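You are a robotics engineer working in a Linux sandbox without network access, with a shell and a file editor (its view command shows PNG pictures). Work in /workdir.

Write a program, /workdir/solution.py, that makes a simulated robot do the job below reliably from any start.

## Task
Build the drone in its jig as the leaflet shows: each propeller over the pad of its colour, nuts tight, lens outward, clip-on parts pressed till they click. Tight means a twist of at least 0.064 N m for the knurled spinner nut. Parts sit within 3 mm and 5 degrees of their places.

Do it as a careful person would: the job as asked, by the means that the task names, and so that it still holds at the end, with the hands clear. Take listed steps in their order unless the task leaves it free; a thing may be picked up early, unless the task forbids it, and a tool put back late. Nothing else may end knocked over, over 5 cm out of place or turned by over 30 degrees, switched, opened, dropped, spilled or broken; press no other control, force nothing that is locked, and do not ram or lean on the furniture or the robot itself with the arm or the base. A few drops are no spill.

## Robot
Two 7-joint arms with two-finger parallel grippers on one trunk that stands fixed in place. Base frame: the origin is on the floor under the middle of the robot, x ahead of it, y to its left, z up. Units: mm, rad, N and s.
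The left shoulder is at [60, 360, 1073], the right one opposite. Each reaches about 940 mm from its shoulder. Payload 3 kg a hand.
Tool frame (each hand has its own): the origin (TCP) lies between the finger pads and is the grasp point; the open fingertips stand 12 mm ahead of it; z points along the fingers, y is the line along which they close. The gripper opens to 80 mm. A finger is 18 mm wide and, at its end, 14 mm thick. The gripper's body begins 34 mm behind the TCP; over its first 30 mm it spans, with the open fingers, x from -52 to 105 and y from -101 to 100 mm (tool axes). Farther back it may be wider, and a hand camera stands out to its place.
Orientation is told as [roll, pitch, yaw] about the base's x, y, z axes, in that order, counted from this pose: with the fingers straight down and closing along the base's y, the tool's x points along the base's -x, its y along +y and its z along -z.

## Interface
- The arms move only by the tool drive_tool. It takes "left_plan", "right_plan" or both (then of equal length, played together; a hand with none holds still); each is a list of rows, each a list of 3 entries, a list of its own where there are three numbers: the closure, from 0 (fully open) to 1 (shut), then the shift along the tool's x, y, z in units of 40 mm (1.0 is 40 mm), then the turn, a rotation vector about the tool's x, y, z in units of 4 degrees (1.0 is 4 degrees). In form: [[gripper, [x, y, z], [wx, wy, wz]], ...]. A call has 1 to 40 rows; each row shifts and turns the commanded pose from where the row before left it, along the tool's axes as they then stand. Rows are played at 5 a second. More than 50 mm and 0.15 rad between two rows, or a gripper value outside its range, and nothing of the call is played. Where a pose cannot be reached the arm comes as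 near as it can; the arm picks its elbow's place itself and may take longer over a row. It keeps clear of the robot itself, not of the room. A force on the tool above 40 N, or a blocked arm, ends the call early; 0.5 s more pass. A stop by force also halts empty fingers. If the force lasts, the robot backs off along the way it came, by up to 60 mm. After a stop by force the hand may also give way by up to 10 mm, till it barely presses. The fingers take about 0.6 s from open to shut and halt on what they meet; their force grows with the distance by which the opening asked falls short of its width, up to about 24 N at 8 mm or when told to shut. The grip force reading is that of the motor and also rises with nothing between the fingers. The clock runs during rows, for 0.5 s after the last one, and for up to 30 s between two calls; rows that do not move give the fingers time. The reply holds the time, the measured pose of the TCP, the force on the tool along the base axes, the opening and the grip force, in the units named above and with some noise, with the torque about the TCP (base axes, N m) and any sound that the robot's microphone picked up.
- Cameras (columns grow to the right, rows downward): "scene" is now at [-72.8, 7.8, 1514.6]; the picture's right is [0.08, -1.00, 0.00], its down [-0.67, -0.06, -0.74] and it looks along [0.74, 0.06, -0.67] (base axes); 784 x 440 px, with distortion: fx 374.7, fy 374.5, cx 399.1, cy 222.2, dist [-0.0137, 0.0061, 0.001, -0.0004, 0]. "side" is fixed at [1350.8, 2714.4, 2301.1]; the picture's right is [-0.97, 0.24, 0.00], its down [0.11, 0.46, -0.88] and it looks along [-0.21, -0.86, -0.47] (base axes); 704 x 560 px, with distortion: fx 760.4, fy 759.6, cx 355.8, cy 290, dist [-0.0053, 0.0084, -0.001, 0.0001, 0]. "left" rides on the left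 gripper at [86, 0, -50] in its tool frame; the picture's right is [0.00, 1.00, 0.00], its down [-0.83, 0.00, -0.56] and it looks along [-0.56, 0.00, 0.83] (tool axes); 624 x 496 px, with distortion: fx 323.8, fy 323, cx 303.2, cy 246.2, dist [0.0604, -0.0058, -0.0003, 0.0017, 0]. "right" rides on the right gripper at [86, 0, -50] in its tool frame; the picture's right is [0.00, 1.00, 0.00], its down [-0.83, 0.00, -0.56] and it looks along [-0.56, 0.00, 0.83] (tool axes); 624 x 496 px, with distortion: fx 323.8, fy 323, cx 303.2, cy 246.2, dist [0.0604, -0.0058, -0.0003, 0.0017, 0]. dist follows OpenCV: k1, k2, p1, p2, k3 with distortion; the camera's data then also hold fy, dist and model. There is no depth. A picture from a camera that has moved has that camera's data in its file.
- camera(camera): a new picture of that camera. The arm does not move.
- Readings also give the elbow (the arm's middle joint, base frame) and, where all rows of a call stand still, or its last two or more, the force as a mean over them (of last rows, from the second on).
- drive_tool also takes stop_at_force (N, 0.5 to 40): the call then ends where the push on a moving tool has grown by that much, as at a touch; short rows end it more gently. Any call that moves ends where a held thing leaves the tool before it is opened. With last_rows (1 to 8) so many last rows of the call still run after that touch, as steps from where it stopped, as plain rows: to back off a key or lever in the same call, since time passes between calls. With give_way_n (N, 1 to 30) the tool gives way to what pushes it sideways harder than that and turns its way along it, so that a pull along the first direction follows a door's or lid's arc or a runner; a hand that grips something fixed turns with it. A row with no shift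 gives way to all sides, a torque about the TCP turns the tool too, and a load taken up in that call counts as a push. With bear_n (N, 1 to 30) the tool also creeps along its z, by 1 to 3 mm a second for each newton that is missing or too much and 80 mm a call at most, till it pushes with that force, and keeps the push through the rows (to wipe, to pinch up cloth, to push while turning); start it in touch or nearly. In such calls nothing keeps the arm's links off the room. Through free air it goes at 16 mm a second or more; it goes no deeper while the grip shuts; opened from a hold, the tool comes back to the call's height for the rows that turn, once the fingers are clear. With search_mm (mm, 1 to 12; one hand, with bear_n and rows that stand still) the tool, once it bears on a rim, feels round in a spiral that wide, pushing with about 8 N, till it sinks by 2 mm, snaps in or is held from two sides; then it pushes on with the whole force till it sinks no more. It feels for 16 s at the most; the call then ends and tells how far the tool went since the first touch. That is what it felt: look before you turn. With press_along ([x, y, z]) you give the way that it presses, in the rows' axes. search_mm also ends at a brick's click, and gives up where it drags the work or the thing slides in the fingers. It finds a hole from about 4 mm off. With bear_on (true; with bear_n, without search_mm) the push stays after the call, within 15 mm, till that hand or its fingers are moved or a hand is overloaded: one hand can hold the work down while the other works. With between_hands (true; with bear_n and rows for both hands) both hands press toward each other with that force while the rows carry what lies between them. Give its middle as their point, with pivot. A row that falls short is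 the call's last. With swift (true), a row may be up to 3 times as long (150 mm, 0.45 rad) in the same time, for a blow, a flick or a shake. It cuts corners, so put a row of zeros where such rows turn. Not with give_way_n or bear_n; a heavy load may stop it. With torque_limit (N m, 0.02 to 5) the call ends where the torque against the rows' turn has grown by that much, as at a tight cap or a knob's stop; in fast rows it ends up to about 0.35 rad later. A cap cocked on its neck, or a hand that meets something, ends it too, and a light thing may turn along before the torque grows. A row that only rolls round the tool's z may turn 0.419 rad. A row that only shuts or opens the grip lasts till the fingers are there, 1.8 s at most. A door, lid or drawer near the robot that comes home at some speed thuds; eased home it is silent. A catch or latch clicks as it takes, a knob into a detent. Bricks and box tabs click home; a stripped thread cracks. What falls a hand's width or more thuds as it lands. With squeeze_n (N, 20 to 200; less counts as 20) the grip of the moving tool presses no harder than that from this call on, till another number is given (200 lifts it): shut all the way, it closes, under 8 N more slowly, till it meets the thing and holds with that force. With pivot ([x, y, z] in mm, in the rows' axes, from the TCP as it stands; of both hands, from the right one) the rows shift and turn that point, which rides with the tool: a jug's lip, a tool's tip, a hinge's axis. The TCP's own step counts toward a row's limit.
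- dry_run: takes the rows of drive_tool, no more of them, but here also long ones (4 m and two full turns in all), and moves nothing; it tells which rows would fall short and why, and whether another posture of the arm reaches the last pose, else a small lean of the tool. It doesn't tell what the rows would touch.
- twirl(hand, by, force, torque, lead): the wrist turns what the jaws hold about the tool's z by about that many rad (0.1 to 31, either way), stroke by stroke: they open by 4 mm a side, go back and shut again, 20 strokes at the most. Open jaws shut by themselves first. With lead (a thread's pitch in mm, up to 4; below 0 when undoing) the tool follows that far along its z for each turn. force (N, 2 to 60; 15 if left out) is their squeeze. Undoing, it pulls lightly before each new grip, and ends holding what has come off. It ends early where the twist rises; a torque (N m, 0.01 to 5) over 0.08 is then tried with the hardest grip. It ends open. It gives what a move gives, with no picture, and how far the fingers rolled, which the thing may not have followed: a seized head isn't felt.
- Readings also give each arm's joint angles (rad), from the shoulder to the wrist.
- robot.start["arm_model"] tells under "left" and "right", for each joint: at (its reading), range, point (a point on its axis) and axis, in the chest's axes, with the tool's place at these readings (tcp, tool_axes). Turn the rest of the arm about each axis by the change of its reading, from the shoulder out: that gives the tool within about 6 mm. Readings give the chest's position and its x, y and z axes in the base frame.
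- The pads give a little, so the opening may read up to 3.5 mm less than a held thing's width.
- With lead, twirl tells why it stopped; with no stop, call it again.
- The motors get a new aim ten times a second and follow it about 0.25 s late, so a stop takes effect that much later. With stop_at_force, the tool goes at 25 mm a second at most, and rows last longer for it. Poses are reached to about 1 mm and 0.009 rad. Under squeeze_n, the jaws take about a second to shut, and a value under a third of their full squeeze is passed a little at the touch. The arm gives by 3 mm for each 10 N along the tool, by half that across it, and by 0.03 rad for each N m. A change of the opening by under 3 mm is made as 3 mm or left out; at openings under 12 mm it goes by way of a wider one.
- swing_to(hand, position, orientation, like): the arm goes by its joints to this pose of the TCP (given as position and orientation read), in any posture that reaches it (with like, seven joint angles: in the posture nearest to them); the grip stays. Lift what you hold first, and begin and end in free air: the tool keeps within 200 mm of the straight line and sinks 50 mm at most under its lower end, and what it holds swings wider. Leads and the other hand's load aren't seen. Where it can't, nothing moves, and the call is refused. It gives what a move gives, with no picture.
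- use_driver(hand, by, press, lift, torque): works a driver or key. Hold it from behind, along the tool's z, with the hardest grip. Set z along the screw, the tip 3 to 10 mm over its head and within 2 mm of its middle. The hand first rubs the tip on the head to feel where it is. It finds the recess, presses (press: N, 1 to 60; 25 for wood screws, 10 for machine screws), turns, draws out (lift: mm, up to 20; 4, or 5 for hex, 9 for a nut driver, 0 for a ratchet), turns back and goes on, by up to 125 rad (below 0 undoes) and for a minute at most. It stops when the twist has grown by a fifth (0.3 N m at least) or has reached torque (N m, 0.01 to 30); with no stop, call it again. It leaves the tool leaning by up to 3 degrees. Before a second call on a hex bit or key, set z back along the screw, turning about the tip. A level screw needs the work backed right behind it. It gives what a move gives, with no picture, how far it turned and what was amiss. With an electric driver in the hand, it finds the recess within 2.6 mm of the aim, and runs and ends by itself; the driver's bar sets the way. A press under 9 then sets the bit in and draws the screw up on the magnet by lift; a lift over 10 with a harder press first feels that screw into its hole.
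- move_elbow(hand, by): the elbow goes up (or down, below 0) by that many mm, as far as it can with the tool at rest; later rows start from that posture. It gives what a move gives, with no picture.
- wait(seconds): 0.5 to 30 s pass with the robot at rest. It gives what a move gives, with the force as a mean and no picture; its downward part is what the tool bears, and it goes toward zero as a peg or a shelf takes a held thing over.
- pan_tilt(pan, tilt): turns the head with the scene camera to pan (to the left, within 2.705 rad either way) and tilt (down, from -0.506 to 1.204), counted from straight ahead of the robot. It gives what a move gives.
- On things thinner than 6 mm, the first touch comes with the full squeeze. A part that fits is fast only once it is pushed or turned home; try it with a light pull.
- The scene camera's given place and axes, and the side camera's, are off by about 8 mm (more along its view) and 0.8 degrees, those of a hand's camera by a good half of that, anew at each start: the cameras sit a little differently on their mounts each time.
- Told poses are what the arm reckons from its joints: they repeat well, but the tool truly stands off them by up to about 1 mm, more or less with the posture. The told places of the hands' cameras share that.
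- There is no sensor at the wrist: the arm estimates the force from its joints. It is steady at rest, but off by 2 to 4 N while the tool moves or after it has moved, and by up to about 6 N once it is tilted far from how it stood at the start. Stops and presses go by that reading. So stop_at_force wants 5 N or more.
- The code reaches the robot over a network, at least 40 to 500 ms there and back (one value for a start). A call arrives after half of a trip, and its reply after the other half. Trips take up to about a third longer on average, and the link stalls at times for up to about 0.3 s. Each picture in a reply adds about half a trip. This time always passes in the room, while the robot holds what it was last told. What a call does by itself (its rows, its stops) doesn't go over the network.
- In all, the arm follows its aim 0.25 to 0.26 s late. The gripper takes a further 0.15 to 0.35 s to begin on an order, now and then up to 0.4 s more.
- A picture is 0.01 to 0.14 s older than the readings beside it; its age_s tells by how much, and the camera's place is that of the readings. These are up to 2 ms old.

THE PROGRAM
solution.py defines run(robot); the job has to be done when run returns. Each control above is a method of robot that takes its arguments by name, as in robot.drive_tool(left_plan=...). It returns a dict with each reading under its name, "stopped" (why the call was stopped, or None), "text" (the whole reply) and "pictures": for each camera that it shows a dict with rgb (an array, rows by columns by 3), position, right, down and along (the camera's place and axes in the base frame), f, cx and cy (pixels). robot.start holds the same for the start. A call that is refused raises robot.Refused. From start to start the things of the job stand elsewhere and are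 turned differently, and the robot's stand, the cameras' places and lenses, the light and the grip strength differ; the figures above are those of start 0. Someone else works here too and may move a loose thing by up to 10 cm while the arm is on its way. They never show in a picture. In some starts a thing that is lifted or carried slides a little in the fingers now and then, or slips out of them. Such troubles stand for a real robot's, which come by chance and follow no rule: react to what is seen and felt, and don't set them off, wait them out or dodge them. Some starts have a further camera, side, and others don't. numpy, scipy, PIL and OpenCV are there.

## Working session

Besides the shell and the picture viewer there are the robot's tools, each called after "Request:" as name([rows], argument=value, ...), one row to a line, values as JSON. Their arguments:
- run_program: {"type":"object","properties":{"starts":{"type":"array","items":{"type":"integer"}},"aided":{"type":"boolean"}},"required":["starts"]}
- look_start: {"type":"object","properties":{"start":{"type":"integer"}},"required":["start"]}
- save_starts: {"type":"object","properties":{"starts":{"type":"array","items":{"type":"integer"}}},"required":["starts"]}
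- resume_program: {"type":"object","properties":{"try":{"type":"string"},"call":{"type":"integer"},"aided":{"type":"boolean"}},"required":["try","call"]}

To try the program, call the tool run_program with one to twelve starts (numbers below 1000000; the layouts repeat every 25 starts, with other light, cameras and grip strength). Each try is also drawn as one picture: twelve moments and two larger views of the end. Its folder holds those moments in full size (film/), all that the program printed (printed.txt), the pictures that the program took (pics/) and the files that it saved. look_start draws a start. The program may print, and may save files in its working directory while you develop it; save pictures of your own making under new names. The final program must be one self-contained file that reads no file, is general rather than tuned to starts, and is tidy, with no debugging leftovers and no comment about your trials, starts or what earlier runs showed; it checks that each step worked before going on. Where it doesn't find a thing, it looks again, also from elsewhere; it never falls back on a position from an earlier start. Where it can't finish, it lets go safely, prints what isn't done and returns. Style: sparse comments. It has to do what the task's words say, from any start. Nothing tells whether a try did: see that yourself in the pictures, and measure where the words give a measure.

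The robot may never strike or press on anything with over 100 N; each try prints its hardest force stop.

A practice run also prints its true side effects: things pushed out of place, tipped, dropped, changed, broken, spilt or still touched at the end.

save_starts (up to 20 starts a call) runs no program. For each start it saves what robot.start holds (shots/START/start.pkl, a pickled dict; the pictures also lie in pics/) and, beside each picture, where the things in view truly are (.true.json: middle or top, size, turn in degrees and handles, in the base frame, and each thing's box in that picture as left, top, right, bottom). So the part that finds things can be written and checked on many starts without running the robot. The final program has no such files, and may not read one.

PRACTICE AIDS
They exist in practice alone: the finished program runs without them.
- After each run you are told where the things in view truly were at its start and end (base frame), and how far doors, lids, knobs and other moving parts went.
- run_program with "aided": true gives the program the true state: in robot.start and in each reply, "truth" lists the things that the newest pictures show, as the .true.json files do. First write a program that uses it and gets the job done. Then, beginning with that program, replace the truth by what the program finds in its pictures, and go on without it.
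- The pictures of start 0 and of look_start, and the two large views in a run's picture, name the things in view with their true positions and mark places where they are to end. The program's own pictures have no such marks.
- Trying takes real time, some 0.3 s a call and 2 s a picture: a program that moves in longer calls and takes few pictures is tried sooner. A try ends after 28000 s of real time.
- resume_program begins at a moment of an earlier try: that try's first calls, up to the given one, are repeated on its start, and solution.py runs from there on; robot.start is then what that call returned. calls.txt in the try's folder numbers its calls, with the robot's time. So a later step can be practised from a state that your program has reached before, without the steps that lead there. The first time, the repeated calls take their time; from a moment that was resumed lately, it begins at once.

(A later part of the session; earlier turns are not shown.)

Request:
run_program(starts=[0,1,2,3,4,5])

```text
start 0: the program ran to its end; ended at 599 s after 519 calls; force stops 0; side effects: none; picture: runs/017_start0/film.png
truly, at the start (base frame, mm): motor middle [672.0, -139.0, 757.0], turned -83.0 degrees; propeller middle [626.0, 395.0, 760.0], turned -98.0 degrees; motor middle [680.0, -204.0, 757.0], turned -83.0 degrees; propeller middle [696.0, 386.0, 760.0], turned -98.0 degrees; motor middle [737.0, -132.0, 757.0], turned -83.0 degrees; propeller middle [765.0, 376.0, 760.0], turned -98.0 degrees; motor middle [745.0, -196.0, 757.0], turned -83.0 degrees; propeller middle [834.0, 367.0, 760.0], turned -98.0 degrees; power board middle [811.0, -123.0, 752.0], turned -83.0 degrees; flight board middle [820.0, -197.0, 752.0], turned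 -83.0 degrees; knurled spinner nut middle [613.0, 294.0, 758.0], turned -98.0 degrees; knurled spinner nut middle [682.0, 285.0, 758.0], turned -98.0 degrees; knurled spinner nut middle [751.0, 275.0, 758.0], turned -98.0 degrees; knurled spinner nut middle [821.0, 266.0, 758.0], turned -98.0 degrees; nose camera middle [689.0, -273.0, 758.0], turned -83.0 degrees; canopy middle [896.0, -116.0, 767.0], turned -83.0 degrees
truly, at the end (base frame, mm): motor middle [672.0, -139.0, 757.0], turned -83.0 degrees; propeller middle [626.0, 395.0, 760.0], turned -98.0 degrees; motor middle [680.0, -204.0, 757.0], turned -83.0 degrees; propeller middle [696.0, 386.0, 760.0], turned -98.0 degrees; motor middle [737.0, -132.0, 757.0], turned -83.0 degrees; propeller middle [765.0, 376.0, 760.0], turned -98.0 degrees; motor middle [745.0, -196.0, 757.0], turned -83.0 degrees; propeller middle [834.0, 367.0, 760.0], turned -98.0 degrees; power board middle [753.0, 62.0, 786.0], turned -90.0 degrees; flight board middle [754.0, 62.0, 794.0], turned -91.0 degrees; knurled spinner nut middle [613.0, 294.0, 758.0], turned -98.0 degrees; knurled spinner nut middle [682.0, 285.0, 758.0], turned -98.0 degrees; knurled spinner nut middle [751.0, 275.0, 758.0], turned -98.0 degrees; knurled spinner nut middle [821.0, 266.0, 758.0], turned -98.0 degrees; nose camera middle [699.0, 62.0, 793.0], turned -90.0 degrees; canopy middle [754.0, 62.0, 802.0], turned -90.0 degrees
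[183] the battery does not go on.
[248] the battery does not go on.
[313] the battery does not go on.
[378] the battery does not go on.
[443] the battery does not go on.
[508] the battery does not go on.
[508] Not done: install battery, install far left motor, install far right motor, install near right motor, install near left motor, install far left propeller, install far right propeller, install near right propeller, install near left propeller, install far left nut, install far right nut, install near right nut, install near left nut, tighten far left nut, tighten far right nut, tighten near right nut, tighten near left nut, install antenna, install puck

start 1: the program ran to its end; ended at 876 s after 557 calls; force stops 0; side effects: none; picture: runs/017_start1/film.png
truly, at the start (base frame, mm): motor middle [687.0, -115.0, 757.0], turned -92.0 degrees; propeller middle [601.0, 400.0, 760.0], turned -88.0 degrees; motor middle [685.0, -180.0, 757.0], turned -92.0 degrees; propeller middle [671.0, 402.0, 760.0], turned -88.0 degrees; motor middle [752.0, -117.0, 757.0], turned -92.0 degrees; propeller middle [741.0, 405.0, 760.0], turned -88.0 degrees; motor middle [750.0, -182.0, 757.0], turned -92.0 degrees; propeller middle [811.0, 407.0, 760.0], turned -88.0 degrees; power board middle [827.0, -119.0, 752.0], turned -92.0 degrees; flight board middle [825.0, -194.0, 752.0], turned -92.0 degrees; knurled spinner nut middle [605.0, 298.0, 758.0], turned -88.0 degrees; knurled spinner nut middle [675.0, 300.0, 758.0], turned -88.0 degrees; knurled spinner nut middle [745.0, 303.0, 758.0], turned -88.0 degrees; knurled spinner nut middle [815.0, 305.0, 758.0], turned -88.0 degrees; nose camera middle [684.0, -250.0, 758.0], turned -92.0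 degrees; canopy middle [912.0, -124.0, 767.0], turned -92.0 degrees
truly, at the end (base frame, mm): motor middle [687.0, -115.0, 757.0], turned -92.0 degrees; propeller middle [601.0, 400.0, 760.0], turned -88.0 degrees; motor middle [685.0, -180.0, 757.0], turned -92.0 degrees; propeller middle [671.0, 402.0, 760.0], turned -88.0 degrees; motor middle [752.0, -117.0, 757.0], turned -92.0 degrees; propeller middle [741.0, 405.0, 760.0], turned -88.0 degrees; motor middle [750.0, -182.0, 757.0], turned -92.0 degrees; propeller middle [811.0, 407.0, 760.0], turned -88.0 degrees; knurled spinner nut middle [605.0, 298.0, 758.0], turned -88.0 degrees; knurled spinner nut middle [675.0, 300.0, 758.0], turned -88.0 degrees; knurled spinner nut middle [745.0, 303.0, 758.0], turned -88.0 degrees; knurled spinner nut middle [815.0, 305.0, 758.0], turned -88.0 degrees; nose camera middle [699.0, 62.0, 793.0], turned -90.0 degrees; canopy middle [754.0, 62.0, 802.0], turned -90.0 degrees; flight battery middle [594.0, 3.0, 756.0], turned -71.0 degrees; position puck middle [763.0, -254.0, 754.0], turned -92.0 degrees
[37] the right arm was stopped: stopped in row 4 (right hand): the held thing left the tool; the commanded pose is now the measured one.
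[70] the flight board is not where it was.
[186] the right arm was stopped: stopped in row 3 (right hand): the held thing left the tool; the commanded pose is now the measured one.
[287] the battery does not go on.
[352] the battery does not go on.
[416] the battery does not go on.
[481] the battery does not go on.
[546] the battery does not go on.
[546] Not done: install battery, install far left motor, install far right motor, install near right motor, install near left motor, install far left propeller, install far right propeller, install near right propeller, install near left propeller, install far left nut, install far right nut, install near right nut, install near left nut, tighten far left nut, tighten far right nut, tighten near right nut, tighten near left nut, install antenna, install puck

start 2: the program ran to its end; ended at 732 s after 524 calls; force stops 0; side effects: none; picture: runs/017_start2/film.png
truly, at the start (base frame, mm): motor middle [634.0, -124.0, 757.0], turned -91.0 degrees; propeller middle [660.0, 403.0, 760.0], turned -92.0 degrees; motor middle [633.0, -189.0, 757.0], turned -91.0 degrees; propeller middle [730.0, 401.0, 760.0], turned -92.0 degrees; motor middle [699.0, -125.0, 757.0], turned -91.0 degrees; propeller middle [800.0, 399.0, 760.0], turned -92.0 degrees; motor middle [698.0, -190.0, 757.0], turned -91.0 degrees; propeller middle [870.0, 397.0, 760.0], turned -92.0 degrees; power board middle [774.0, -126.0, 752.0], turned -91.0 degrees; flight board middle [772.0, -201.0, 752.0], turned -91.0 degrees; knurled spinner nut middle [656.0, 301.0, 758.0], turned -92.0 degrees; knurled spinner nut middle [726.0, 299.0, 758.0], turned -92.0 degrees; knurled spinner nut middle [796.0, 297.0, 758.0], turned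 -92.0 degrees; knurled spinner nut middle [866.0, 295.0, 758.0], turned -92.0 degrees; nose camera middle [632.0, -259.0, 758.0], turned -91.0 degrees; canopy middle [859.0, -130.0, 767.0], turned -91.0 degrees
truly, at the end (base frame, mm): motor middle [634.0, -123.0, 757.0], turned -91.0 degrees; propeller middle [660.0, 403.0, 760.0], turned -92.0 degrees; motor middle [633.0, -188.0, 757.0], turned -91.0 degrees; propeller middle [730.0, 401.0, 760.0], turned -92.0 degrees; motor middle [699.0, -124.0, 757.0], turned -91.0 degrees; propeller middle [800.0, 399.0, 760.0], turned -92.0 degrees; motor middle [698.0, -189.0, 757.0], turned -91.0 degrees; propeller middle [870.0, 397.0, 760.0], turned -92.0 degrees; knurled spinner nut middle [656.0, 301.0, 758.0], turned -92.0 degrees; knurled spinner nut middle [726.0, 299.0, 758.0], turned -92.0 degrees; nose camera middle [699.0, 62.0, 793.0], turned -90.0 degrees; canopy middle [754.0, 62.0, 802.0], turned -90.0 degrees; flight battery middle [595.0, 1.0, 756.0], turned -70.0 degrees; position puck middle [711.0, -262.0, 754.0], turned -91.0 degrees; tail aerial middle [611.0, 63.0, 775.0], turned -71.0 degrees; yellow patch lead middle [598.0, 573.0, 745.0]
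[190] the battery does not go on.
[256] the battery does not go on.
[320] the battery does not go on.
[384] the battery does not go on.
[449] the battery does not go on.
[513] the battery does not go on.
[513] Not done: install battery, install far left motor, install far right motor, install near right motor, install near left motor, install far left propeller, install far right propeller, install near right propeller, install near left propeller, install far left nut, install far right nut, install near right nut, install near left nut, tighten far left nut, tighten far right nut, tighten near right nut, tighten near left nut, install antenna, install puck

start 3: the program ran to its end; ended at 678 s after 538 calls; force stops 0; side effects: none; picture: runs/017_start3/film.png
truly, at the start (base frame, mm): motor middle [657.0, -111.0, 757.0], turned -94.0 degrees; propeller middle [639.0, 359.0, 760.0], turned -81.0 degrees; motor middle [652.0, -176.0, 757.0], turned -94.0 degrees; propeller middle [708.0, 370.0, 760.0], turned -81.0 degrees; motor middle [722.0, -116.0, 757.0], turned -94.0 degrees; propeller middle [777.0, 381.0, 760.0], turned -81.0 degrees; motor middle [717.0, -180.0, 757.0], turned -94.0 degrees; propeller middle [846.0, 392.0, 760.0], turned -81.0 degrees; power board middle [796.0, -121.0, 752.0], turned -94.0 degrees; flight board middle [791.0, -196.0, 752.0], turned -94.0 degrees; knurled spinner nut middle [655.0, 258.0, 758.0], turned -81.0 degrees; knurled spinner nut middle [724.0, 269.0, 758.0], turned -81.0 degrees; knurled spinner nut middle [793.0, 280.0, 758.0], turned -81.0 degrees; knurled spinner nut middle [863.0, 291.0, 758.0], turned -81.0 degrees; nose camera middle [647.0, -245.0, 758.0], turned -94.0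 degrees; canopy middle [881.0, -130.0, 767.0], turned -94.0 degrees
truly, at the end (base frame, mm): motor middle [657.0, -111.0, 757.0], turned -94.0 degrees; propeller middle [639.0, 359.0, 760.0], turned -81.0 degrees; motor middle [652.0, -176.0, 757.0], turned -94.0 degrees; propeller middle [708.0, 370.0, 760.0], turned -81.0 degrees; motor middle [722.0, -116.0, 757.0], turned -94.0 degrees; propeller middle [777.0, 381.0, 760.0], turned -81.0 degrees; motor middle [717.0, -180.0, 757.0], turned -94.0 degrees; propeller middle [846.0, 392.0, 760.0], turned -81.0 degrees; knurled spinner nut middle [655.0, 258.0, 758.0], turned -81.0 degrees; knurled spinner nut middle [724.0, 269.0, 758.0], turned -81.0 degrees; knurled spinner nut middle [793.0, 280.0, 758.0], turned -81.0 degrees; knurled spinner nut middle [863.0, 291.0, 758.0], turned -81.0 degrees; nose camera middle [700.0, 62.0, 793.0], turned -90.0 degrees; canopy middle [754.0, 62.0, 802.0], turned -91.0 degrees; flight battery middle [595.0, 2.0, 756.0], turned -71.0 degrees; position puck middle [726.0, -253.0, 754.0], turned -94.0 degrees
[205] the battery does not go on.
[270] the battery does not go on.
[334] the battery does not go on.
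[398] the battery does not go on.
[462] the battery does not go on.
[527] the battery does not go on.
[527] Not done: install battery, install far left motor, install far right motor, install near right motor, install near left motor, install far left propeller, install far right propeller, install near right propeller, install near left propeller, install far left nut, install far right nut, install near right nut, install near left nut, tighten far left nut, tighten far right nut, tighten near right nut, tighten near left nut, install antenna, install puck

start 4: the program ran to its end; ended at 275 s after 182 calls; force stops 11, the hardest at 86 N; side effects: wdr frame was pushed out of place; wdr frame is still touched; wdr battery is still touched; picture: runs/017_start4/film.png
truly, at the start (base frame, mm): motor middle [598.0, -158.0, 757.0], turned -90.0 degrees; propeller middle [610.0, 333.0, 760.0], turned -87.0 degrees; motor middle [598.0, -223.0, 757.0], turned -90.0 degrees; propeller middle [680.0, 336.0, 760.0], turned -87.0 degrees; motor middle [663.0, -158.0, 757.0], turned -90.0 degrees; propeller middle [749.0, 340.0, 760.0], turned -87.0 degrees; motor middle [663.0, -223.0, 757.0], turned -90.0 degrees; propeller middle [819.0, 344.0, 760.0], turned -87.0 degrees; power board middle [738.0, -158.0, 752.0], turned -90.0 degrees; flight board middle [738.0, -233.0, 752.0], turned -90.0 degrees; knurled spinner nut middle [615.0, 231.0, 758.0], turned -87.0 degrees; knurled spinner nut middle [685.0, 235.0, 758.0], turned -87.0 degrees; knurled spinner nut middle [755.0, 238.0, 758.0], turned -87.0 degrees; knurled spinner nut middle [825.0, 242.0, 758.0], turned -87.0 degrees; nose camera middle [598.0, -293.0, 758.0], turned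 -90.0 degrees; canopy middle [823.0, -161.0, 767.0], turned -90.0 degrees
truly, at the end (base frame, mm): motor middle [598.0, -158.0, 757.0], turned -90.0 degrees; propeller middle [610.0, 333.0, 760.0], turned -87.0 degrees; motor middle [598.0, -223.0, 757.0], turned -90.0 degrees; propeller middle [680.0, 336.0, 760.0], turned -87.0 degrees; motor middle [663.0, -158.0, 757.0], turned -90.0 degrees; propeller middle [749.0, 340.0, 760.0], turned -87.0 degrees; motor middle [663.0, -223.0, 757.0], turned -90.0 degrees; propeller middle [819.0, 344.0, 760.0], turned -87.0 degrees; power board middle [551.0, 39.0, 780.0], turned -71.0 degrees; flight board middle [551.0, 39.0, 788.0], turned -71.0 degrees; knurled spinner nut middle [615.0, 231.0, 758.0], turned -87.0 degrees; knurled spinner nut middle [685.0, 235.0, 758.0], turned -87.0 degrees; knurled spinner nut middle [755.0, 238.0, 758.0], turned -87.0 degrees; knurled spinner nut middle [825.0, 242.0, 758.0], turned -87.0 degrees; nose camera middle [500.0, 21.0, 787.0], turned -71.0 degrees; canopy middle [552.0, 39.0, 796.0], turned -70.0 degrees
ssed its limit at 86 N (the readings are from after the stop); the commanded pose is now the measured one.
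[159] the left arm was stopped: stopped in row 5 (left hand): the force on the tool passed its limit at 58 N (the readings are from after the stop); the commanded pose is now the measured one.
[161] the left arm was stopped: stopped in row 5 (left hand): the force on the tool passed its limit at 43 N (the readings are from after the stop); the commanded pose is now the measured one.
[163] the left arm was stopped: stopped in row 5 (left hand): the force on the tool passed its limit at 60 N (the readings are from after the stop); the commanded pose is now the measured one.
[165] the left arm was stopped: stopped in row 5 (left hand): the force on the tool passed its limit at 53 N (the readings are from after the stop); the commanded pose is now the measured one.
[165] Not done: install battery, install far left motor, install far right motor, install near right motor, install near left motor, install far left propeller, install far right propeller, install near right propeller, install near left propeller, install far left nut, install far right nut, install near right nut, install near left nut, tighten far left nut, tighten far right nut, tighten near right nut, tighten near left nut, install antenna, install puck
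[168] the left arm was stopped: stopped in row 2 (left hand): the force on the tool passed its limit at 47 N (the readings are from after the stop); the commanded pose is now the measured one.
[171] the left arm was stopped: stopped in row 2 (left hand): the force on the tool passed its limit at 47 N (the readings are from after the stop); the commanded pose is now the measured one.
[173] the left arm was stopped: stopped in row 5 (left hand): the force on the tool passed its limit at 45 N (the readings are from after the stop); the commanded pose is now the measured one.
[176] the left arm was stopped: stopped in row 2 (left hand): the force on the tool passed its limit at 48 N (the readings are from after the stop); the commanded pose is now the measured one.
[179] the left arm was stopped: stopped in row 2 (left hand): the force on the tool passed its limit at 49 N (the readings are from after the stop); the commanded pose is now the measured one.
[182] the left arm was stopped: stopped in row 2 (left hand): the force on the tool passed its limit at 49 N (the readings are from after the stop); the commanded pose is now the measured one.

start 5: the program ran to its end; ended at 810 s after 514 calls; force stops 0; side effects: none; picture: runs/017_start5/film.png
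truly, at the start (base frame, mm): motor middle [651.0, -131.0, 757.0], turned -96.0 degrees; propeller middle [637.0, 399.0, 760.0], turned -102.0 degrees; motor middle [644.0, -196.0, 757.0], turned -96.0 degrees; propeller middle [706.0, 384.0, 760.0], turned -102.0 degrees; motor middle [715.0, -139.0, 757.0], turned -96.0 degrees; propeller middle [774.0, 369.0, 760.0], turned -102.0 degrees; motor middle [708.0, -203.0, 757.0], turned -96.0 degrees; propeller middle [842.0, 354.0, 760.0], turned -102.0 degrees; power board middle [790.0, -147.0, 752.0], turned -96.0 degrees; flight board middle [782.0, -221.0, 752.0], turned -96.0 degrees; knurled spinner nut middle [615.0, 300.0, 758.0], turned -102.0 degrees; knurled spinner nut middle [684.0, 284.0, 758.0], turned -102.0 degrees; knurled spinner nut middle [752.0, 269.0, 758.0], turned -102.0 degrees; knurled spinner nut middle [821.0, 254.0, 758.0], turned -102.0 degrees; nose camera middle [636.0, -266.0, 758.0], turned -96.0 degrees; canopy middle [874.0, -159.0, 767.0], turned -96.0 degrees
truly, at the end (base frame, mm): motor middle [651.0, -131.0, 757.0], turned -96.0 degrees; propeller middle [637.0, 399.0, 760.0], turned -102.0 degrees; motor middle [644.0, -196.0, 757.0], turned -96.0 degrees; propeller middle [706.0, 384.0, 760.0], turned -102.0 degrees; motor middle [715.0, -139.0, 757.0], turned -96.0 degrees; propeller middle [774.0, 369.0, 760.0], turned -102.0 degrees; motor middle [708.0, -203.0, 757.0], turned -96.0 degrees; propeller middle [842.0, 354.0, 760.0], turned -102.0 degrees; knurled spinner nut middle [615.0, 300.0, 758.0], turned -102.0 degrees; knurled spinner nut middle [684.0, 284.0, 758.0], turned -102.0 degrees; knurled spinner nut middle [752.0, 269.0, 758.0], turned -102.0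 degrees; nose camera middle [699.0, 62.0, 793.0], turned -90.0 degrees; canopy middle [754.0, 62.0, 802.0], turned -90.0 degrees; flight battery middle [595.0, 1.0, 756.0], turned -70.0 degrees; position puck middle [715.0, -276.0, 754.0], turned -96.0 degrees; tail aerial middle [608.0, 61.0, 775.0], turned -66.0 degrees
[182] the battery does not go on.
[247] the battery does not go on.
[311] the battery does not go on.
[375] the battery does not go on.
[439] the battery does not go on.
[503] the battery does not go on.
[503] Not done: install battery, install far left motor, install far right motor, install near right motor, install near left motor, install far left propeller, install far right propeller, install near right propeller, install near left propeller, install far left nut, install far right nut, install near right nut, install near left nut, tighten far left nut, tighten far right nut, tighten near right nut, tighten near left nut, install antenna, install puck
```

```bash
cd /workdir && head -c 7000 runs/017_start0/log.txt
```

```text
[  20     41]  bearings [770.03  61.68 781.93] [array([ 2.34, -2.45,  3.74,  0.05, -0.05,  0.16]), array([ 4.68,  1.59,  1.55,  0.43, -0.5 , -0.29])] [979.8  190.32 745.99]
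[  20     41] == install power board real 39 cpu 3
[  22     45]   enlist [('orange propeller', 0.52), ('teal propeller', 0.47), ('nut', 0.44), ('nut', 0.44), ('teal propeller', 0.44)] missing {'power board': 1, 'flight board': 1, 'nose camera': 1, 'canopy': 1, 'battery': 1, 'motor': 4, 'orange propeller': 1, 'nut': 2, 'antenna': 1, 'puck': 1}
[  24     49]   enlist [('orange propeller', 0.55)] missing {'power board': 1, 'flight board': 1, 'nose camera': 1, 'canopy': 1, 'battery': 1, 'motor': 4, 'nut': 2, 'antenna': 1, 'puck': 1}
[  27     59]   enlist [('power board', 0.65), ('puck', 0.58), ('motor', 0.55), ('nose camera', 0.54), ('motor', 0.48), ('motor', 0.43)] missing {'flight board': 1, 'canopy': 1, 'battery': 1, 'motor': 1, 'nut': 2, 'antenna': 1}
[  29     63]   enlist [('battery', 0.69), ('flight board', 0.61), ('canopy', 0.58), ('antenna', 0.49), ('motor', 0.48), ('nut', 0.29), ('nut', 0.28)] missing {}
[  29     63]  take power board right cost 9.8 w38 [ 811.15 -123.18  747.95] az7 t15 W662 b31 r-165 s6 -> az0 t15 W687 b42 r-140 s12
[  32     69]   follow power board [ 811.15 -123.18  747.95] [ 0.67  0.24  0.06 -0.    0.   -0.13] 0.63 
[  36     74]   took w 38.0 grip 23.7
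[  38     77]   load [-0.31 -0.07 -0.28  0.   -0.16 -0.04] 0.8
[  38     77]   frame [770.13  61.81 781.34] -0.08 [0.65, 0.65]
[  38     77]   sight [-1.04 -0.78 34.98  0.17 -0.46  0.24] F [-0.8  0.  -1.3] w 38.0
[  43     82]   lower True off [-0.07  0.2   0.56] F [-0.9  0.4 -0.4]
[  44     82]   load [-0.13  0.01 -0.09  0.02 -0.02  0.06] 0.75
[  44     82]   frame [770.14  61.98 781.22] -0.09 [0.66, 0.66]
[  44     82]   sight [-0.1   0.45  0.19  0.25 -0.03 -0.22] F [-0.9  0.4 -0.4] w 38.0
[  47     86]   frame [770.14  61.95 781.33] -0.08 [0.64, 0.64]
[  47     86]   gauge power board [-0.06 -0.25  0.94  0.    0.    0.18] 0.63
[  47     86] == install flight board real 91 cpu 10
[  47     86]  take flight board right cost 9.8 w38 [ 820.44 -197.17  748.08] az7 t15 W652 b29 r-172 s3 -> az-0 t15 W686 b43 r-140 s12
[  50     90]   follow flight board [ 820.44 -197.17  748.08] [ 0.28 -0.27  0.02 -0.    0.    0.04] 0.62 
[  54     96]   took w 38.0 grip 23.9
[  56     99]   load [-0.29 -0.08 -0.15 -0.04 -0.01  0.14] 0.82
[  56     99]   frame [770.17  61.93 781.36] -0.09 [0.66, 0.66]
[  56     99]   sight [-1.23 -0.37 26.59 -0.03 -0.08  0.43] F [-0.6  1.  -0.4] w 38.0
[  60    103]   lower True off [0.22 0.36 0.56] F [-0.1  1.1  0.3]
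[  61    103]   load [-0.05  0.02 -0.04  0.01  0.1  -0.01] 0.75
[  61    103]   frame [770.18  62.05 781.37] -0.15 [0.61, 0.61]
[  61    103]   sight [ 0.21  0.35  0.86 -0.02 -0.04 -0.11] F [-0.1  1.1  0.3] w 38.0
[  64    106]   frame [770.24  61.82 781.18] -0.13 [0.61, 0.61]
[  64    106]   gauge flight board [ 0.13 -0.01  0.89  0.    0.    0.05] 0.53
[  64    106] == install nose camera real 114 cpu 11
[  64    106]  take nose camera right cost 7.0 w18.5 [ 693.78 -272.74  748.  ] az9 t0 W560 b33 r-181 s0 -> az-0 t0 W685 b56 r-147 s0
[  67    111]   follow nose camera [ 693.78 -272.74  748.  ] [ 0.17 -0.2   0.03 -0.    0.   -2.64] 0.69 
[  71    116]   took w 18.3 grip 23.9
[  73    120]   load [-0.49 -0.13 -0.18  0.01 -0.72 -0.03] 0.95
[  73    120]   frame [769.94  61.78 781.33] -0.06 [0.78, 0.78]
[  73    120]   sight [ 0.09 -0.55 17.75  0.12 -1.01  0.2 ] F [-0.6  0.  -0.5] w 18.3
[  76    123]   lower True off [ 0.32 -0.07  1.1 ] F [-1.4 -1.1  0.5]
[  77    123]   load [ 0.41  0.   -0.35  0.01  1.13  0.03] 0.66
[  77    123]   frame [769.88  61.54 781.12] -0.07 [0.64, 0.64]
[  77    123]   sight [ 0.11 -0.19  1.92  0.02  1.1   0.22] F [-1.4 -1.1  0.5] w 18.3
[  83    128]     ! drive_tool None snap
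[  84    130]   press True 804.0/5 804.0/6 804.0/8 803.9/12 803.8/15 802.9/17 802.9/0
[  87    132]   frame [770.62  61.63 781.31] -0.05 [0.79, 0.79]
[  87    132]   gauge nose camera [0.03 0.08 0.57 0.   0.   0.19] 0.52
[  87    132] == install canopy real 148 cpu 12
[  87    132]  take canopy right cost 23.9 w5.8 [ 896.17 -116.09  747.8 ] az27 t32 W702 b24 r-202 s14 -> az20 t32 W641 b13 r-149 s24
[  90    139]   follow canopy [ 896.17 -116.09  747.8 ] [ 0.26  0.1  -0.15  0.    0.   -0.03] 0.65 
[  94    144]   took w 4.5 grip 23.3
[  96    147]   load [ 0.47 -0.06  0.31 -0.07 -0.16 -0.88] 0.76
[  96    147]   frame [770.57  61.9  781.46] -0.01 [0.83, 0.83]
[  96    147]   sight [ 0.14  0.04 35.05  0.19 -0.01 -0.87] F [-2.3  0.2 -0.9] w 4.5
[ 101    152]   lower True off [ 0.26 -0.15  0.8 ] F [-2.4  0.6  0.5]
[ 102    152]   load [ 0.43  0.47 -0.61  0.19  6.03  0.11] 0.59
[ 102    152]   frame [770.72  61.89 781.42] -0.03 [0.77, 0.77]
[ 102    152]   sight [-4.02 -0.77  1.54 -1.86  5.66  0.09] F [-2.4  0.6  0.5] w 4.5
[ 109    158]     ! drive_tool None snap
[ 110    160]   press True 831.3/4 831.2/6 831.2/9 831.1/12 831.1/14 831.0/17 830.2/20 830.4/-1
[ 113    164]   frame [770.71  61.95 781.34] 0.02 [0.81, 0.81]
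[ 113    164]   gauge canopy [-0.15 -0.07  0.63  0.    0.    0.24] 0.57
[ 113    164] == install battery real 192 cpu 15
[ 113    164]  take antenna right cost 9.2 w15.8 [ 887.74 -258.16  747.93] az-0 t21 W685 b32 r-169 s5 -> az-20 t21 W583 b32 r-92 s35
[ 120    174]   took w 15.2 grip 24.1
[ 122    179]   load [ 0.01 -0.16  0.56 -0.31 -1.97 -0.07] 0.74
[ 125    182]   lower True off [0.21 0.7  0.26] F [-0.7  0.3 -0.6]
[ 129    186]  take battery right cost 14.0 w33.5 [ 905.62 -192.62  747.78] az7 t27 W684 b22 r-171 s5 -> az0 t27 W699 b36 r-132 s24
[ 132    191]   follow battery [ 905.62 -192.62  747.78] [ 0.06 -0.13  0.15 -0.    0.01 -0.12] 0.53 
[ 136    196]   took w 33.5 grip 23.8
[ 138    200]   load [-0.98 -0.46 -1.12 -0.02  1.01 -0.13] 0.67
[ 138    200]   frame [770.89  61.74 781.3 ] -0.03 [0.77, 0.77]
[ 138    200]   sight [-1.03  0.16 18.06  0.08  0.91 -0.19] F [-2.2  0.3 -0.5] w 33.5
[ 142    204]   lower False off [-0.86 -0.28  3.71] F [-5.8 -2.2  0.2]
[ 143    204]   load [-0.09 -0.07 -0.44 -0.06  0.42  0.36] 0.78
[ 143    204]   frame [771.09  61.88 781.23] -0.01 [0.8, 0.8]
[ 143    204]   sight [-1.13 -0.53  4.03  0.01  0.64  0.16] F [-5.8 -2.2  0.2] w 33.5
[ 146    207]   load [ 1.02  0.35  2.17 -0.01 -0.94 -0.13] 0.83
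[ 146    207]   frame [771.03  61.88 781.41] -0.13 [0.8, 0.8]
[ 146    207]   sight [ 1.86  0.23 22.8  -0.2  -0.82  0.02] F [-0.8 -1.  -2. ] w 33.5
[ 150    212]   lower False off [-0.25  0.09  4.81] F [-1.3  0.2  0.4]
[ 151    212]   load [-1.   -0.32 -1.77 -0.03  0.25 -0.1 ] 0.66
[ 151    212]   frame [770.93  61.98 781.25] -0.09 [0.79, 0.79]
[ 151    212]   sight [-1.33 -0.51  4.2  -0.28  0.06 -0.16] F [-1.3  0.2  0.4] w 33.5
[ 154    215]   load [-0.02 -0.06 -0.16  0.03  0.89 -0.13] 0.68
[ 154    215]   frame [770.5   62.06 781.1 ] -0.1 [0.82, 0.82]
[ 154    215]   sight [-1.    0.43 19.36  0.16  1.12 -0.23] F [-1.3  1.2 -1.2] w 33.5
[ 158    219] 
```

View /workdir/runs/017_start4/film.png

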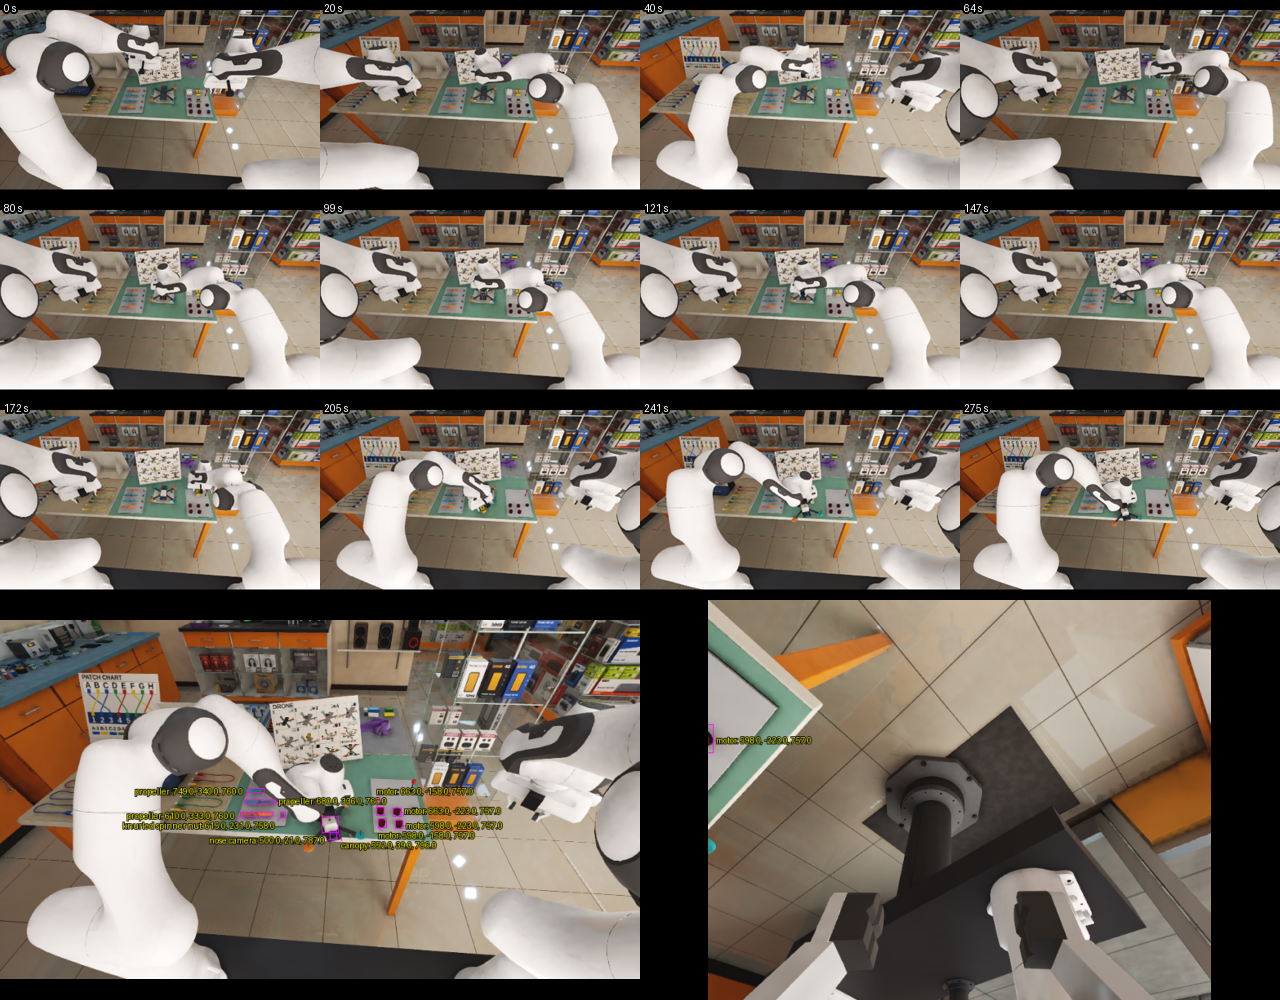

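```bash
cd /workdir && sed -n '/install battery/,$p' runs/017_start4/log.txt | cut -c1-200 | head -50; echo; for k in 0 1 2 3 5; do echo start $k; sed -n '/install battery/,$p' runs/017_start$k/log.txt | grep -E "take|lower|sight" | cut -c1-170 | head -16; done
```

```text
[ 112    161] == install battery real 187 cpu 14
[ 112    161]  take battery right cost 15.8 w33.5 [ 823.1  -236.57  748.08] az180 t0 W701 b58 r9 s0 -> az40 t0 W602 b39 r-183 s0
[ 115    170]   follow battery [ 823.1  -236.57  748.08] [-0.99 -1.13 -0.48  0.    0.    0.2 ] 0.53 
[ 119    175]   took w 33.8 grip 31.3
[ 121    183]   load [-0.66  0.12 -0.77  0.02 -0.16  0.06] 0.63
[ 124    186]   lower True off [-0.23 -0.37  0.25] F [ 0.  -0.1  1.9]
[ 128    190]   follow battery [609.06  61.5  743.68] [ 0.93  0.7  -0.69  0.01 -0.01  0.08] 0.42 
[ 128    190]  take battery left cost 10.9 w33.5 [609.98  62.2  742.99] az-140 t15 W570 b43 r50 s20 -> az0 t15 W685 b41 r-152 s9
[ 132    202]   follow battery [609.98  62.2  742.99] [-1.02 -1.81 -0.2   0.   -0.   -0.64] 0.63 
[ 136    208]   took w 33.8 grip 31.1
[ 138    216]   load [ 0.34 -0.17 -0.44 -0.04  1.   -0.03] 0.78
[ 138    216]   frame [769.61  61.41 781.55] 0.17 [0.8, 0.8]
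[ 138    216]   sight [ 0.02 -0.74 20.47 -0.16  0.7   0.13] F [ 0.5  0.9 -0.9] w 33.8
[ 142    220]   lower False off [ 0.58 -0.22  4.21] F [-0.6  1.5  0.6]
[ 143    220]   load [-0.07  0.07 -0.07 -0.01  0.08 -0.11] 0.77
[ 143    220]   frame [770.24  61.44 781.28] 0.04 [0.83, 0.84]
[ 143    220]   sight [ 1.   -1.48  6.01 -0.16  0.15 -0.56] F [-0.6  1.5  0.6] w 33.8
[ 146    223]   load [ 0.07 -0.08  0.06  0.02 -0.08  0.09] 0.78
[ 146    223]   frame [769.87  61.44 781.54] -0.09 [0.8, 0.8]
[ 146    223]   sight [ 0.24  0.66 20.38 -0.03 -0.21  0.4 ] F [-0.2  0.4 -1. ] w 33.8
[ 150    227]   lower False off [0.21 0.47 3.71] F [1.  0.1 0.7]
[ 151    227]   load [-0.06  0.09 -0.05 -0.01  0.07 -0.09] 0.76
[ 151    227]   frame [770.25  61.96 781.32] 0.1 [0.82, 0.82]
[ 151    227]   sight [-0.09  0.42  4.93 -0.04 -0.26 -0.15] F [1.  0.1 0.7] w 33.8
[ 154    231]   load [-0.05 -0.   -0.05  0.01  0.05 -0.01] 0.78
[ 154    231] PRINT the frame does not show where it was.
[ 154    231]  RECOVER [('left', array([818.5,  62.4, 827.2]), 33.8, array([ 0.01,  1.18,  0.64,  1.08, -0.9 ,  0.87, -2.37])), ('right', array([ 430.6, -480.5, 1020. ]), 47.9, array([-0.65, -0.44,  0
[ 156    235]     ! drive_tool None snap
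[ 157    236]     ! drive_tool stopped in row 2 (left hand): the force on the tool passed its limit at 86 N (the readings are from after the stop); the commanded pose is now the measured one None
[ 157    236] PRINT the left arm was stopped: stopped in row 2 (left hand): the force on the tool passed its limit at 86 N (the readings are from after the stop); the commanded pose is now the measure
[ 157    236]  RECOVER [('left', array([612.5,  59.6, 800.6]), 33.8, array([-0.01,  0.71,  0.54,  1.95, -1.09,  0.61, -1.48])), ('right', array([ 430.6, -480.5, 1020. ]), 47.9, array([-0.65, -0.44,  0
[ 159    239]     ! drive_tool stopped in row 5 (left hand): the force on the tool passed its limit at 58 N (the readings are from after the stop); the commanded pose is now the measured one None
[ 159    239] PRINT the left arm was stopped: stopped in row 5 (left hand): the force on the tool passed its limit at 58 N (the readings are from after the stop); the commanded pose is now the measure
[ 159    239]  RECOVER [('left', array([611.5,  61.1, 798. ]), 33.8, array([-0.01,  0.71,  0.54,  1.94, -1.07,  0.61, -1.5 ])), ('right', array([ 430.6, -480.5, 1020. ]), 47.9, array([-0.65, -0.44,  0
[ 161    243]     ! drive_tool stopped in row 5 (left hand): the force on the tool passed its limit at 43 N (the readings are from after the stop); the commanded pose is now the measured one None
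[ 161    243] PRINT the left arm was stopped: stopped in row 5 (left hand): the force on the tool passed its limit at 43 N (the readings are from after the stop); the commanded pose is now the measure
[ 161    243]  RECOVER [('left', array([610.2,  61.5, 798.1]), 33.8, array([-0.01,  0.71,  0.53,  1.95, -1.06,  0.61, -1.5 ])), ('right', array([ 430.6, -480.5, 1020. ]), 47.9, array([-0.65, -0.44,  0
[ 163    246]     ! drive_tool stopped in row 5 (left hand): the force on the tool passed its limit at 60 N (the readings are from after the stop); the commanded pose is now the measured one None
[ 163    246] PRINT the left arm was stopped: stopped in row 5 (left hand): the force on the tool passed its limit at 60 N (the readings are from after the stop); the commanded pose is now the measure
[ 163    246]  RECOVER [('left', array([609.7,  61.4, 798.3]), 33.8, array([-0.  ,  0.7 ,  0.52,  1.95, -1.06,  0.6 , -1.5 ])), ('right', array([ 430.6, -480.5, 1020. ]), 47.9, array([-0.65, -0.44,  0
[ 165    249]     ! drive_tool stopped in row 5 (left hand): the force on the tool passed its limit at 53 N (the readings are from after the stop); the commanded pose is now the measured one None
[ 165    249] PRINT the left arm was stopped: stopped in row 5 (left hand): the force on the tool passed its limit at 53 N (the readings are from after the stop); the commanded pose is now the measure
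[ 165    249] PRINT Not done: install battery, install far left motor, install far right motor, install near right motor, install near left motor, install far left propeller, install far right propell
[ 165    249]  RECOVER [('left', array([609.2,  60.6, 798.1]), 33.8, array([ 0.01,  0.7 ,  0.52,  1.95, -1.05,  0.6 , -1.5 ])), ('right', array([ 430.6, -480.5, 1020. ]), 47.9, array([-0.65, -0.44,  0
[ 168    254]     ! drive_tool stopped in row 2 (left hand): the force on the tool passed its limit at 47 N (the readings are from after the stop); the commanded pose is now the measured one None
[ 168    254] PRINT the left arm was stopped: stopped in row 2 (left hand): the force on the tool passed its limit at 47 N (the readings are from after the stop); the commanded pose is now the measure
[ 168    254]  RECOVER [('left', array([612. ,  59.9, 798.1]), 33.8, array([ 0.02,  0.7 ,  0.5 ,  1.94, -1.04,  0.59, -1.51])), ('right', array([ 430.6, -480.5, 1020. ]), 47.9, array([-0.65, -0.44,  0
[ 171    258]     ! drive_tool stopped in row 2 (left hand): the force on the tool passed its limit at 47 N (the readings are from after the stop); the commanded pose is now the measured one None
[ 171    258] PRINT the left arm was stopped: stopped in row 2 (left hand): the force on the tool passed its limit at 47 N (the readings are from after the stop); the commanded pose is now the measure
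[ 171    258]  RECOVER [('left', array([613.1,  59.8, 798.1]), 33.8, array([ 0.03,  0.7 ,  0.5 ,  1.94, -1.03,  0.59, -1.51])), ('right', array([ 430.6, -480.5, 1020. ]), 47.9, array([-0.65, -0.44,  0

start 0
[ 113    164]  take antenna right cost 9.2 w15.8 [ 887.74 -258.16  747.93] az-0 t21 W685 b32 r-169 s5 -> az-20 t21 W583 b32 r-92 s35
[ 125    182]   lower True off [0.21 0.7  0.26] F [-0.7  0.3 -0.6]
[ 129    186]  take battery right cost 14.0 w33.5 [ 905.62 -192.62  747.78] az7 t27 W684 b22 r-171 s5 -> az0 t27 W699 b36 r-132 s24
[ 138    200]   sight [-1.03  0.16 18.06  0.08  0.91 -0.19] F [-2.2  0.3 -0.5] w 33.5
[ 142    204]   lower False off [-0.86 -0.28  3.71] F [-5.8 -2.2  0.2]
[ 143    204]   sight [-1.13 -0.53  4.03  0.01  0.64  0.16] F [-5.8 -2.2  0.2] w 33.5
[ 146    207]   sight [ 1.86  0.23 22.8  -0.2  -0.82  0.02] F [-0.8 -1.  -2. ] w 33.5
[ 150    212]   lower False off [-0.25  0.09  4.81] F [-1.3  0.2  0.4]
[ 151    212]   sight [-1.33 -0.51  4.2  -0.28  0.06 -0.16] F [-1.3  0.2  0.4] w 33.5
[ 154    215]   sight [-1.    0.43 19.36  0.16  1.12 -0.23] F [-1.3  1.2 -1.2] w 33.5
[ 158    219]   lower False off [1.12 0.24 4.01] F [-0.3 -0.1 -0.7]
[ 159    219]   sight [ 4.19  1.17  6.67 -0.04 -3.77  0.39] F [-0.3 -0.1 -0.7] w 33.5
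[ 162    222]   sight [-1.27 -0.73 19.55  0.15  2.25  0.14] F [-1.7 -1.1 -2.3] w 33.5
[ 166    227]   lower False off [ 0.29 -0.24  3.53] F [-1.3  0.   0.3]
[ 167    227]   sight [-0.99 -0.43  4.72 -0.21 -0.72  0.23] F [-1.3  0.   0.3] w 33.5
[ 170    230]   sight [-0.47 -0.3  20.04 -0.17  1.16 -0.36] F [-1.6 -0.9 -2.9] w 33.5
start 1
[ 162    289]  take antenna right cost 9.2 w15.8 [ 882.59 -263.23  748.84] az-0 t15 W695 b42 r-171 s3 -> az-0 t15 W575 b26 r-124 s21
[ 175    317]   lower True off [0.3  0.21 0.74] F [-0.2 -3.   1.7]
[ 179    321]  take battery right cost 13.8 w33.5 [ 909.73 -201.12  748.29] az-2 t27 W689 b25 r-156 s14 -> az-0 t27 W699 b36 r-132 s24
[ 232    464]  take battery right cost 13.8 w33.5 [ 905.91 -195.86  748.14] az-0 t27 W686 b24 r-157 s13 -> az-0 t27 W699 b36 r-132 s24
[ 243    481]   sight [ 0.27  0.17 20.04 -0.11 -0.26 -0.26] F [ 0.2 -2.4  0.9] w 33.6
[ 247    486]   lower False off [ 0.43 -0.08  4.15] F [ 0.2 -1.   2.3]
[ 248    486]   sight [ 0.52 -0.54  4.31 -0.13 -0.8   0.37] F [ 0.2 -1.   2.3] w 33.6
[ 251    490]   sight [-2.6  -0.52 17.42 -0.07  2.94  0.01] F [ 1.  -2.  -0.4] w 33.6
[ 254    494]   lower True off [-0.66  0.44  2.58] F [-4.1 -5.5  6.3]
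[ 255    494]   sight [-1.12  0.25  3.6   0.12 -0.67 -0.02] F [-4.1 -5.5  6.3] w 33.6
[ 258    498]   sight [-0.36  0.22 20.46  0.14  0.46 -0.42] F [-0.2 -2.  -0.3] w 33.6
[ 262    503]   lower False off [0.24 0.31 4.43] F [-0.4 -3.8  2.6]
[ 263    503]   sight [ 2.3   0.36  6.19  0.04 -1.09  0.28] F [-0.4 -3.8  2.6] w 33.6
[ 266    507]   sight [-0.31 -0.04 19.74  0.06  0.55 -0.21] F [ 0.  -2.3  1.3] w 33.6
[ 269    511]   lower True off [-0.14 -0.62  3.09] F [-1.6 -4.9  7.4]
[ 270    511]   sight [-1.3  -0.33  3.98 -0.1  -0.71  0.17] F [-1.6 -4.9  7.4] w 33.6
start 2
[ 120    207]  take antenna right cost 6.9 w15.8 [ 831.35 -270.26  747.88] az-0 t0 W691 b58 r-173 s0 -> az20 t0 W609 b43 r-162 s0
[ 132    228]   lower True off [ 0.77 -0.27  0.02] F [-0.8  0.9  0. ]
[ 136    232]  take battery right cost 16.1 w33.5 [ 857.6  -208.12  748.44] az-1 t27 W639 b15 r-151 s20 -> az-0 t27 W699 b36 r-132 s24
[ 145    248]   sight [-1.05  0.58 19.6  -0.02  1.24 -0.34] F [ 1.9  2.2 -0.6] w 33.5
[ 149    254]   lower False off [-0.47  0.27  4.76] F [0.8 1.5 0.7]
[ 150    254]   sight [-1.06 -0.05  3.76 -0.03 -0.95 -0.17] F [0.8 1.5 0.7] w 33.5
[ 153    258]   sight [-1.24 -0.47 19.02 -0.1   1.92  0.32] F [ 2.1  1.5 -1.1] w 33.5
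[ 156    262]   lower True off [0.5  0.12 2.3 ] F [-0.2  0.8  2.6]
[ 157    262]   sight [ 0.77 -0.18  3.64  0.04 -0.98 -0.17] F [-0.2  0.8  2.6] w 33.5
[ 160    266]   sight [ 2.36  1.4  23.03 -0.03 -0.89  0.31] F [ 1.4  1.3 -1.5] w 33.5
[ 164    272]   lower False off [-0.22  0.49  4.05] F [-0.1 -0.2 -1.3]
[ 165    272]   sight [ 2.77  0.25  6.45  0.04 -3.36 -0.51] F [-0.1 -0.2 -1.3] w 33.5
[ 168    276]   sight [-0.44 -0.2  20.74 -0.01  0.05  0.26] F [ 1.3  0.7 -1.2] w 33.5
[ 172    281]   lower False off [ 0.45 -0.08  4.83] F [0.7 0.2 1.1]
[ 173    281]   sight [-0.15 -0.1   6.65  0.   -1.59 -0.06] F [0.7 0.2 1.1] w 33.5
[ 176    285]   sight [-0.27  0.77 19.97  0.07  0.28 -0.02] F [-0.4  2.3 -0.3] w 33.5
start 3
[ 133    227]  take antenna right cost 7.5 w15.8 [ 846.07 -268.19  748.18] az0 t8 W679 b46 r-172 s1 -> az20 t8 W583 b31 r-159 s5
[ 145    246]   lower True off [-0.33  0.13  0.86] F [ 0.2 -0.8  2.9]
[ 149    250]  take battery right cost 15.1 w33.5 [ 875.27 -207.52  748.38] az-4 t27 W657 b19 r-147 s21 -> az0 t27 W698 b36 r-132 s24
[ 158    264]   sight [-2.54 -0.75 17.09 -0.02  2.18 -0.2 ] F [ 1.   0.3 -0.7] w 33.6
[ 160    267]   sight [ 1.29  0.8  23.05  0.05 -0.86  0.39] F [ 1.   0.1 -0.4] w 33.6
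[ 164    271]   lower False off [-0.15  0.44  4.75] F [0.1 0.7 3.4]
[ 165    271]   sight [-0.04  0.65  6.14  0.03 -0.27  0.1 ] F [0.1 0.7 3.4] w 33.6
[ 168    275]   sight [ 0.38  0.65 20.52 -0.15 -0.08  0.07] F [0.4 0.1 1. ] w 33.6
[ 172    279]   lower False off [-0.28 -0.17  5.  ] F [1.  0.2 2.7]
[ 173    279]   sight [-0.56 -0.45  6.14 -0.16 -0.19  0.03] F [1.  0.2 2.7] w 33.6
[ 176    282]   sight [ 0.38 -0.25 20.67  0.23  0.11 -0.03] F [0.9 0.1 0.1] w 33.6
[ 180    287]   lower False off [-1.65 -0.17  5.08] F [0.1 0.7 2.8]
[ 181    287]   sight [ 0.43  0.14  7.05  0.24 -2.2  -0.4 ] F [0.1 0.7 2.8] w 33.6
[ 184    290]   sight [-0.16 -0.3  20.42 -0.12  0.21 -0.03] F [-0.2  0.9  0.2] w 33.6
[ 188    295]   lower False off [ 0.16 -0.09  7.97] F [0.7 1.  3.2]
[ 189    295]   sight [-4.37 -0.24 10.1  -0.18  6.33 -0.03] F [0.7 1.  3.2] w 33.6
start 5
[ 112    207]  take antenna right cost 6.8 w15.8 [ 833.53 -295.11  748.21] az-10 t0 W691 b58 r-165 s0 -> az20 t0 W608 b43 r-162 s0
[ 123    230]   lower True off [ 0.14 -0.15  1.23] F [-0.8 -0.9  2.8]
[ 127    234]  take battery right cost 15.5 w33.5 [ 865.27 -235.87  748.31] az-6 t27 W644 b17 r-144 s24 -> az0 t27 W698 b36 r-132 s24
[ 136    253]   sight [ 0.22  0.29 20.01  0.01 -0.29 -0.04] F [ 2.1 -3.2 -2.6] w 33.5
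[ 140    259]   lower False off [0.51 0.36 4.84] F [ 0.6 -3.7  0.1]
[ 141    259]   sight [ 1.44  0.26  5.89  0.06 -0.69 -0.19] F [ 0.6 -3.7  0.1] w 33.5
[ 144    264]   sight [-0.54 -0.16 19.32 -0.03  1.07 -0.26] F [-0.6 -3.  -2. ] w 33.5
[ 148    270]   lower False off [0.11 0.05 4.61] F [ 1.4 -2.7  0.2]
[ 149    270]   sight [ 0.77  0.41  6.18  0.32 -1.47  0.21] F [ 1.4 -2.7  0.2] w 33.5
[ 152    275]   sight [-1.33 -0.7  18.78 -0.02  2.74 -0.07] F [ 0.4 -3.1 -1.3] w 33.5
[ 156    281]   lower False off [0.54 0.9  4.07] F [ 0.6 -3.8 -0.5]
[ 157    281]   sight [ 3.04  0.51  6.33  0.02 -2.83 -0.04] F [ 0.6 -3.8 -0.5] w 33.5
[ 160    285]   sight [ 0.64  1.04 21.33  0.12 -1.07  0.13] F [ 1.1 -3.7 -1.6] w 33.5
[ 164    292]   lower False off [ 0.89 -0.03  4.5 ] F [ 0.3 -3.3 -0.7]
[ 165    292]   sight [-0.12  0.12  5.98 -0.11 -0.89 -0.18] F [ 0.3 -3.3 -0.7] w 33.5
[ 168    296]   sight [ 0.66 -0.23 20.11 -0.16 -0.29  0.11] F [-0.2 -2.6 -0.5] w 33.5
```

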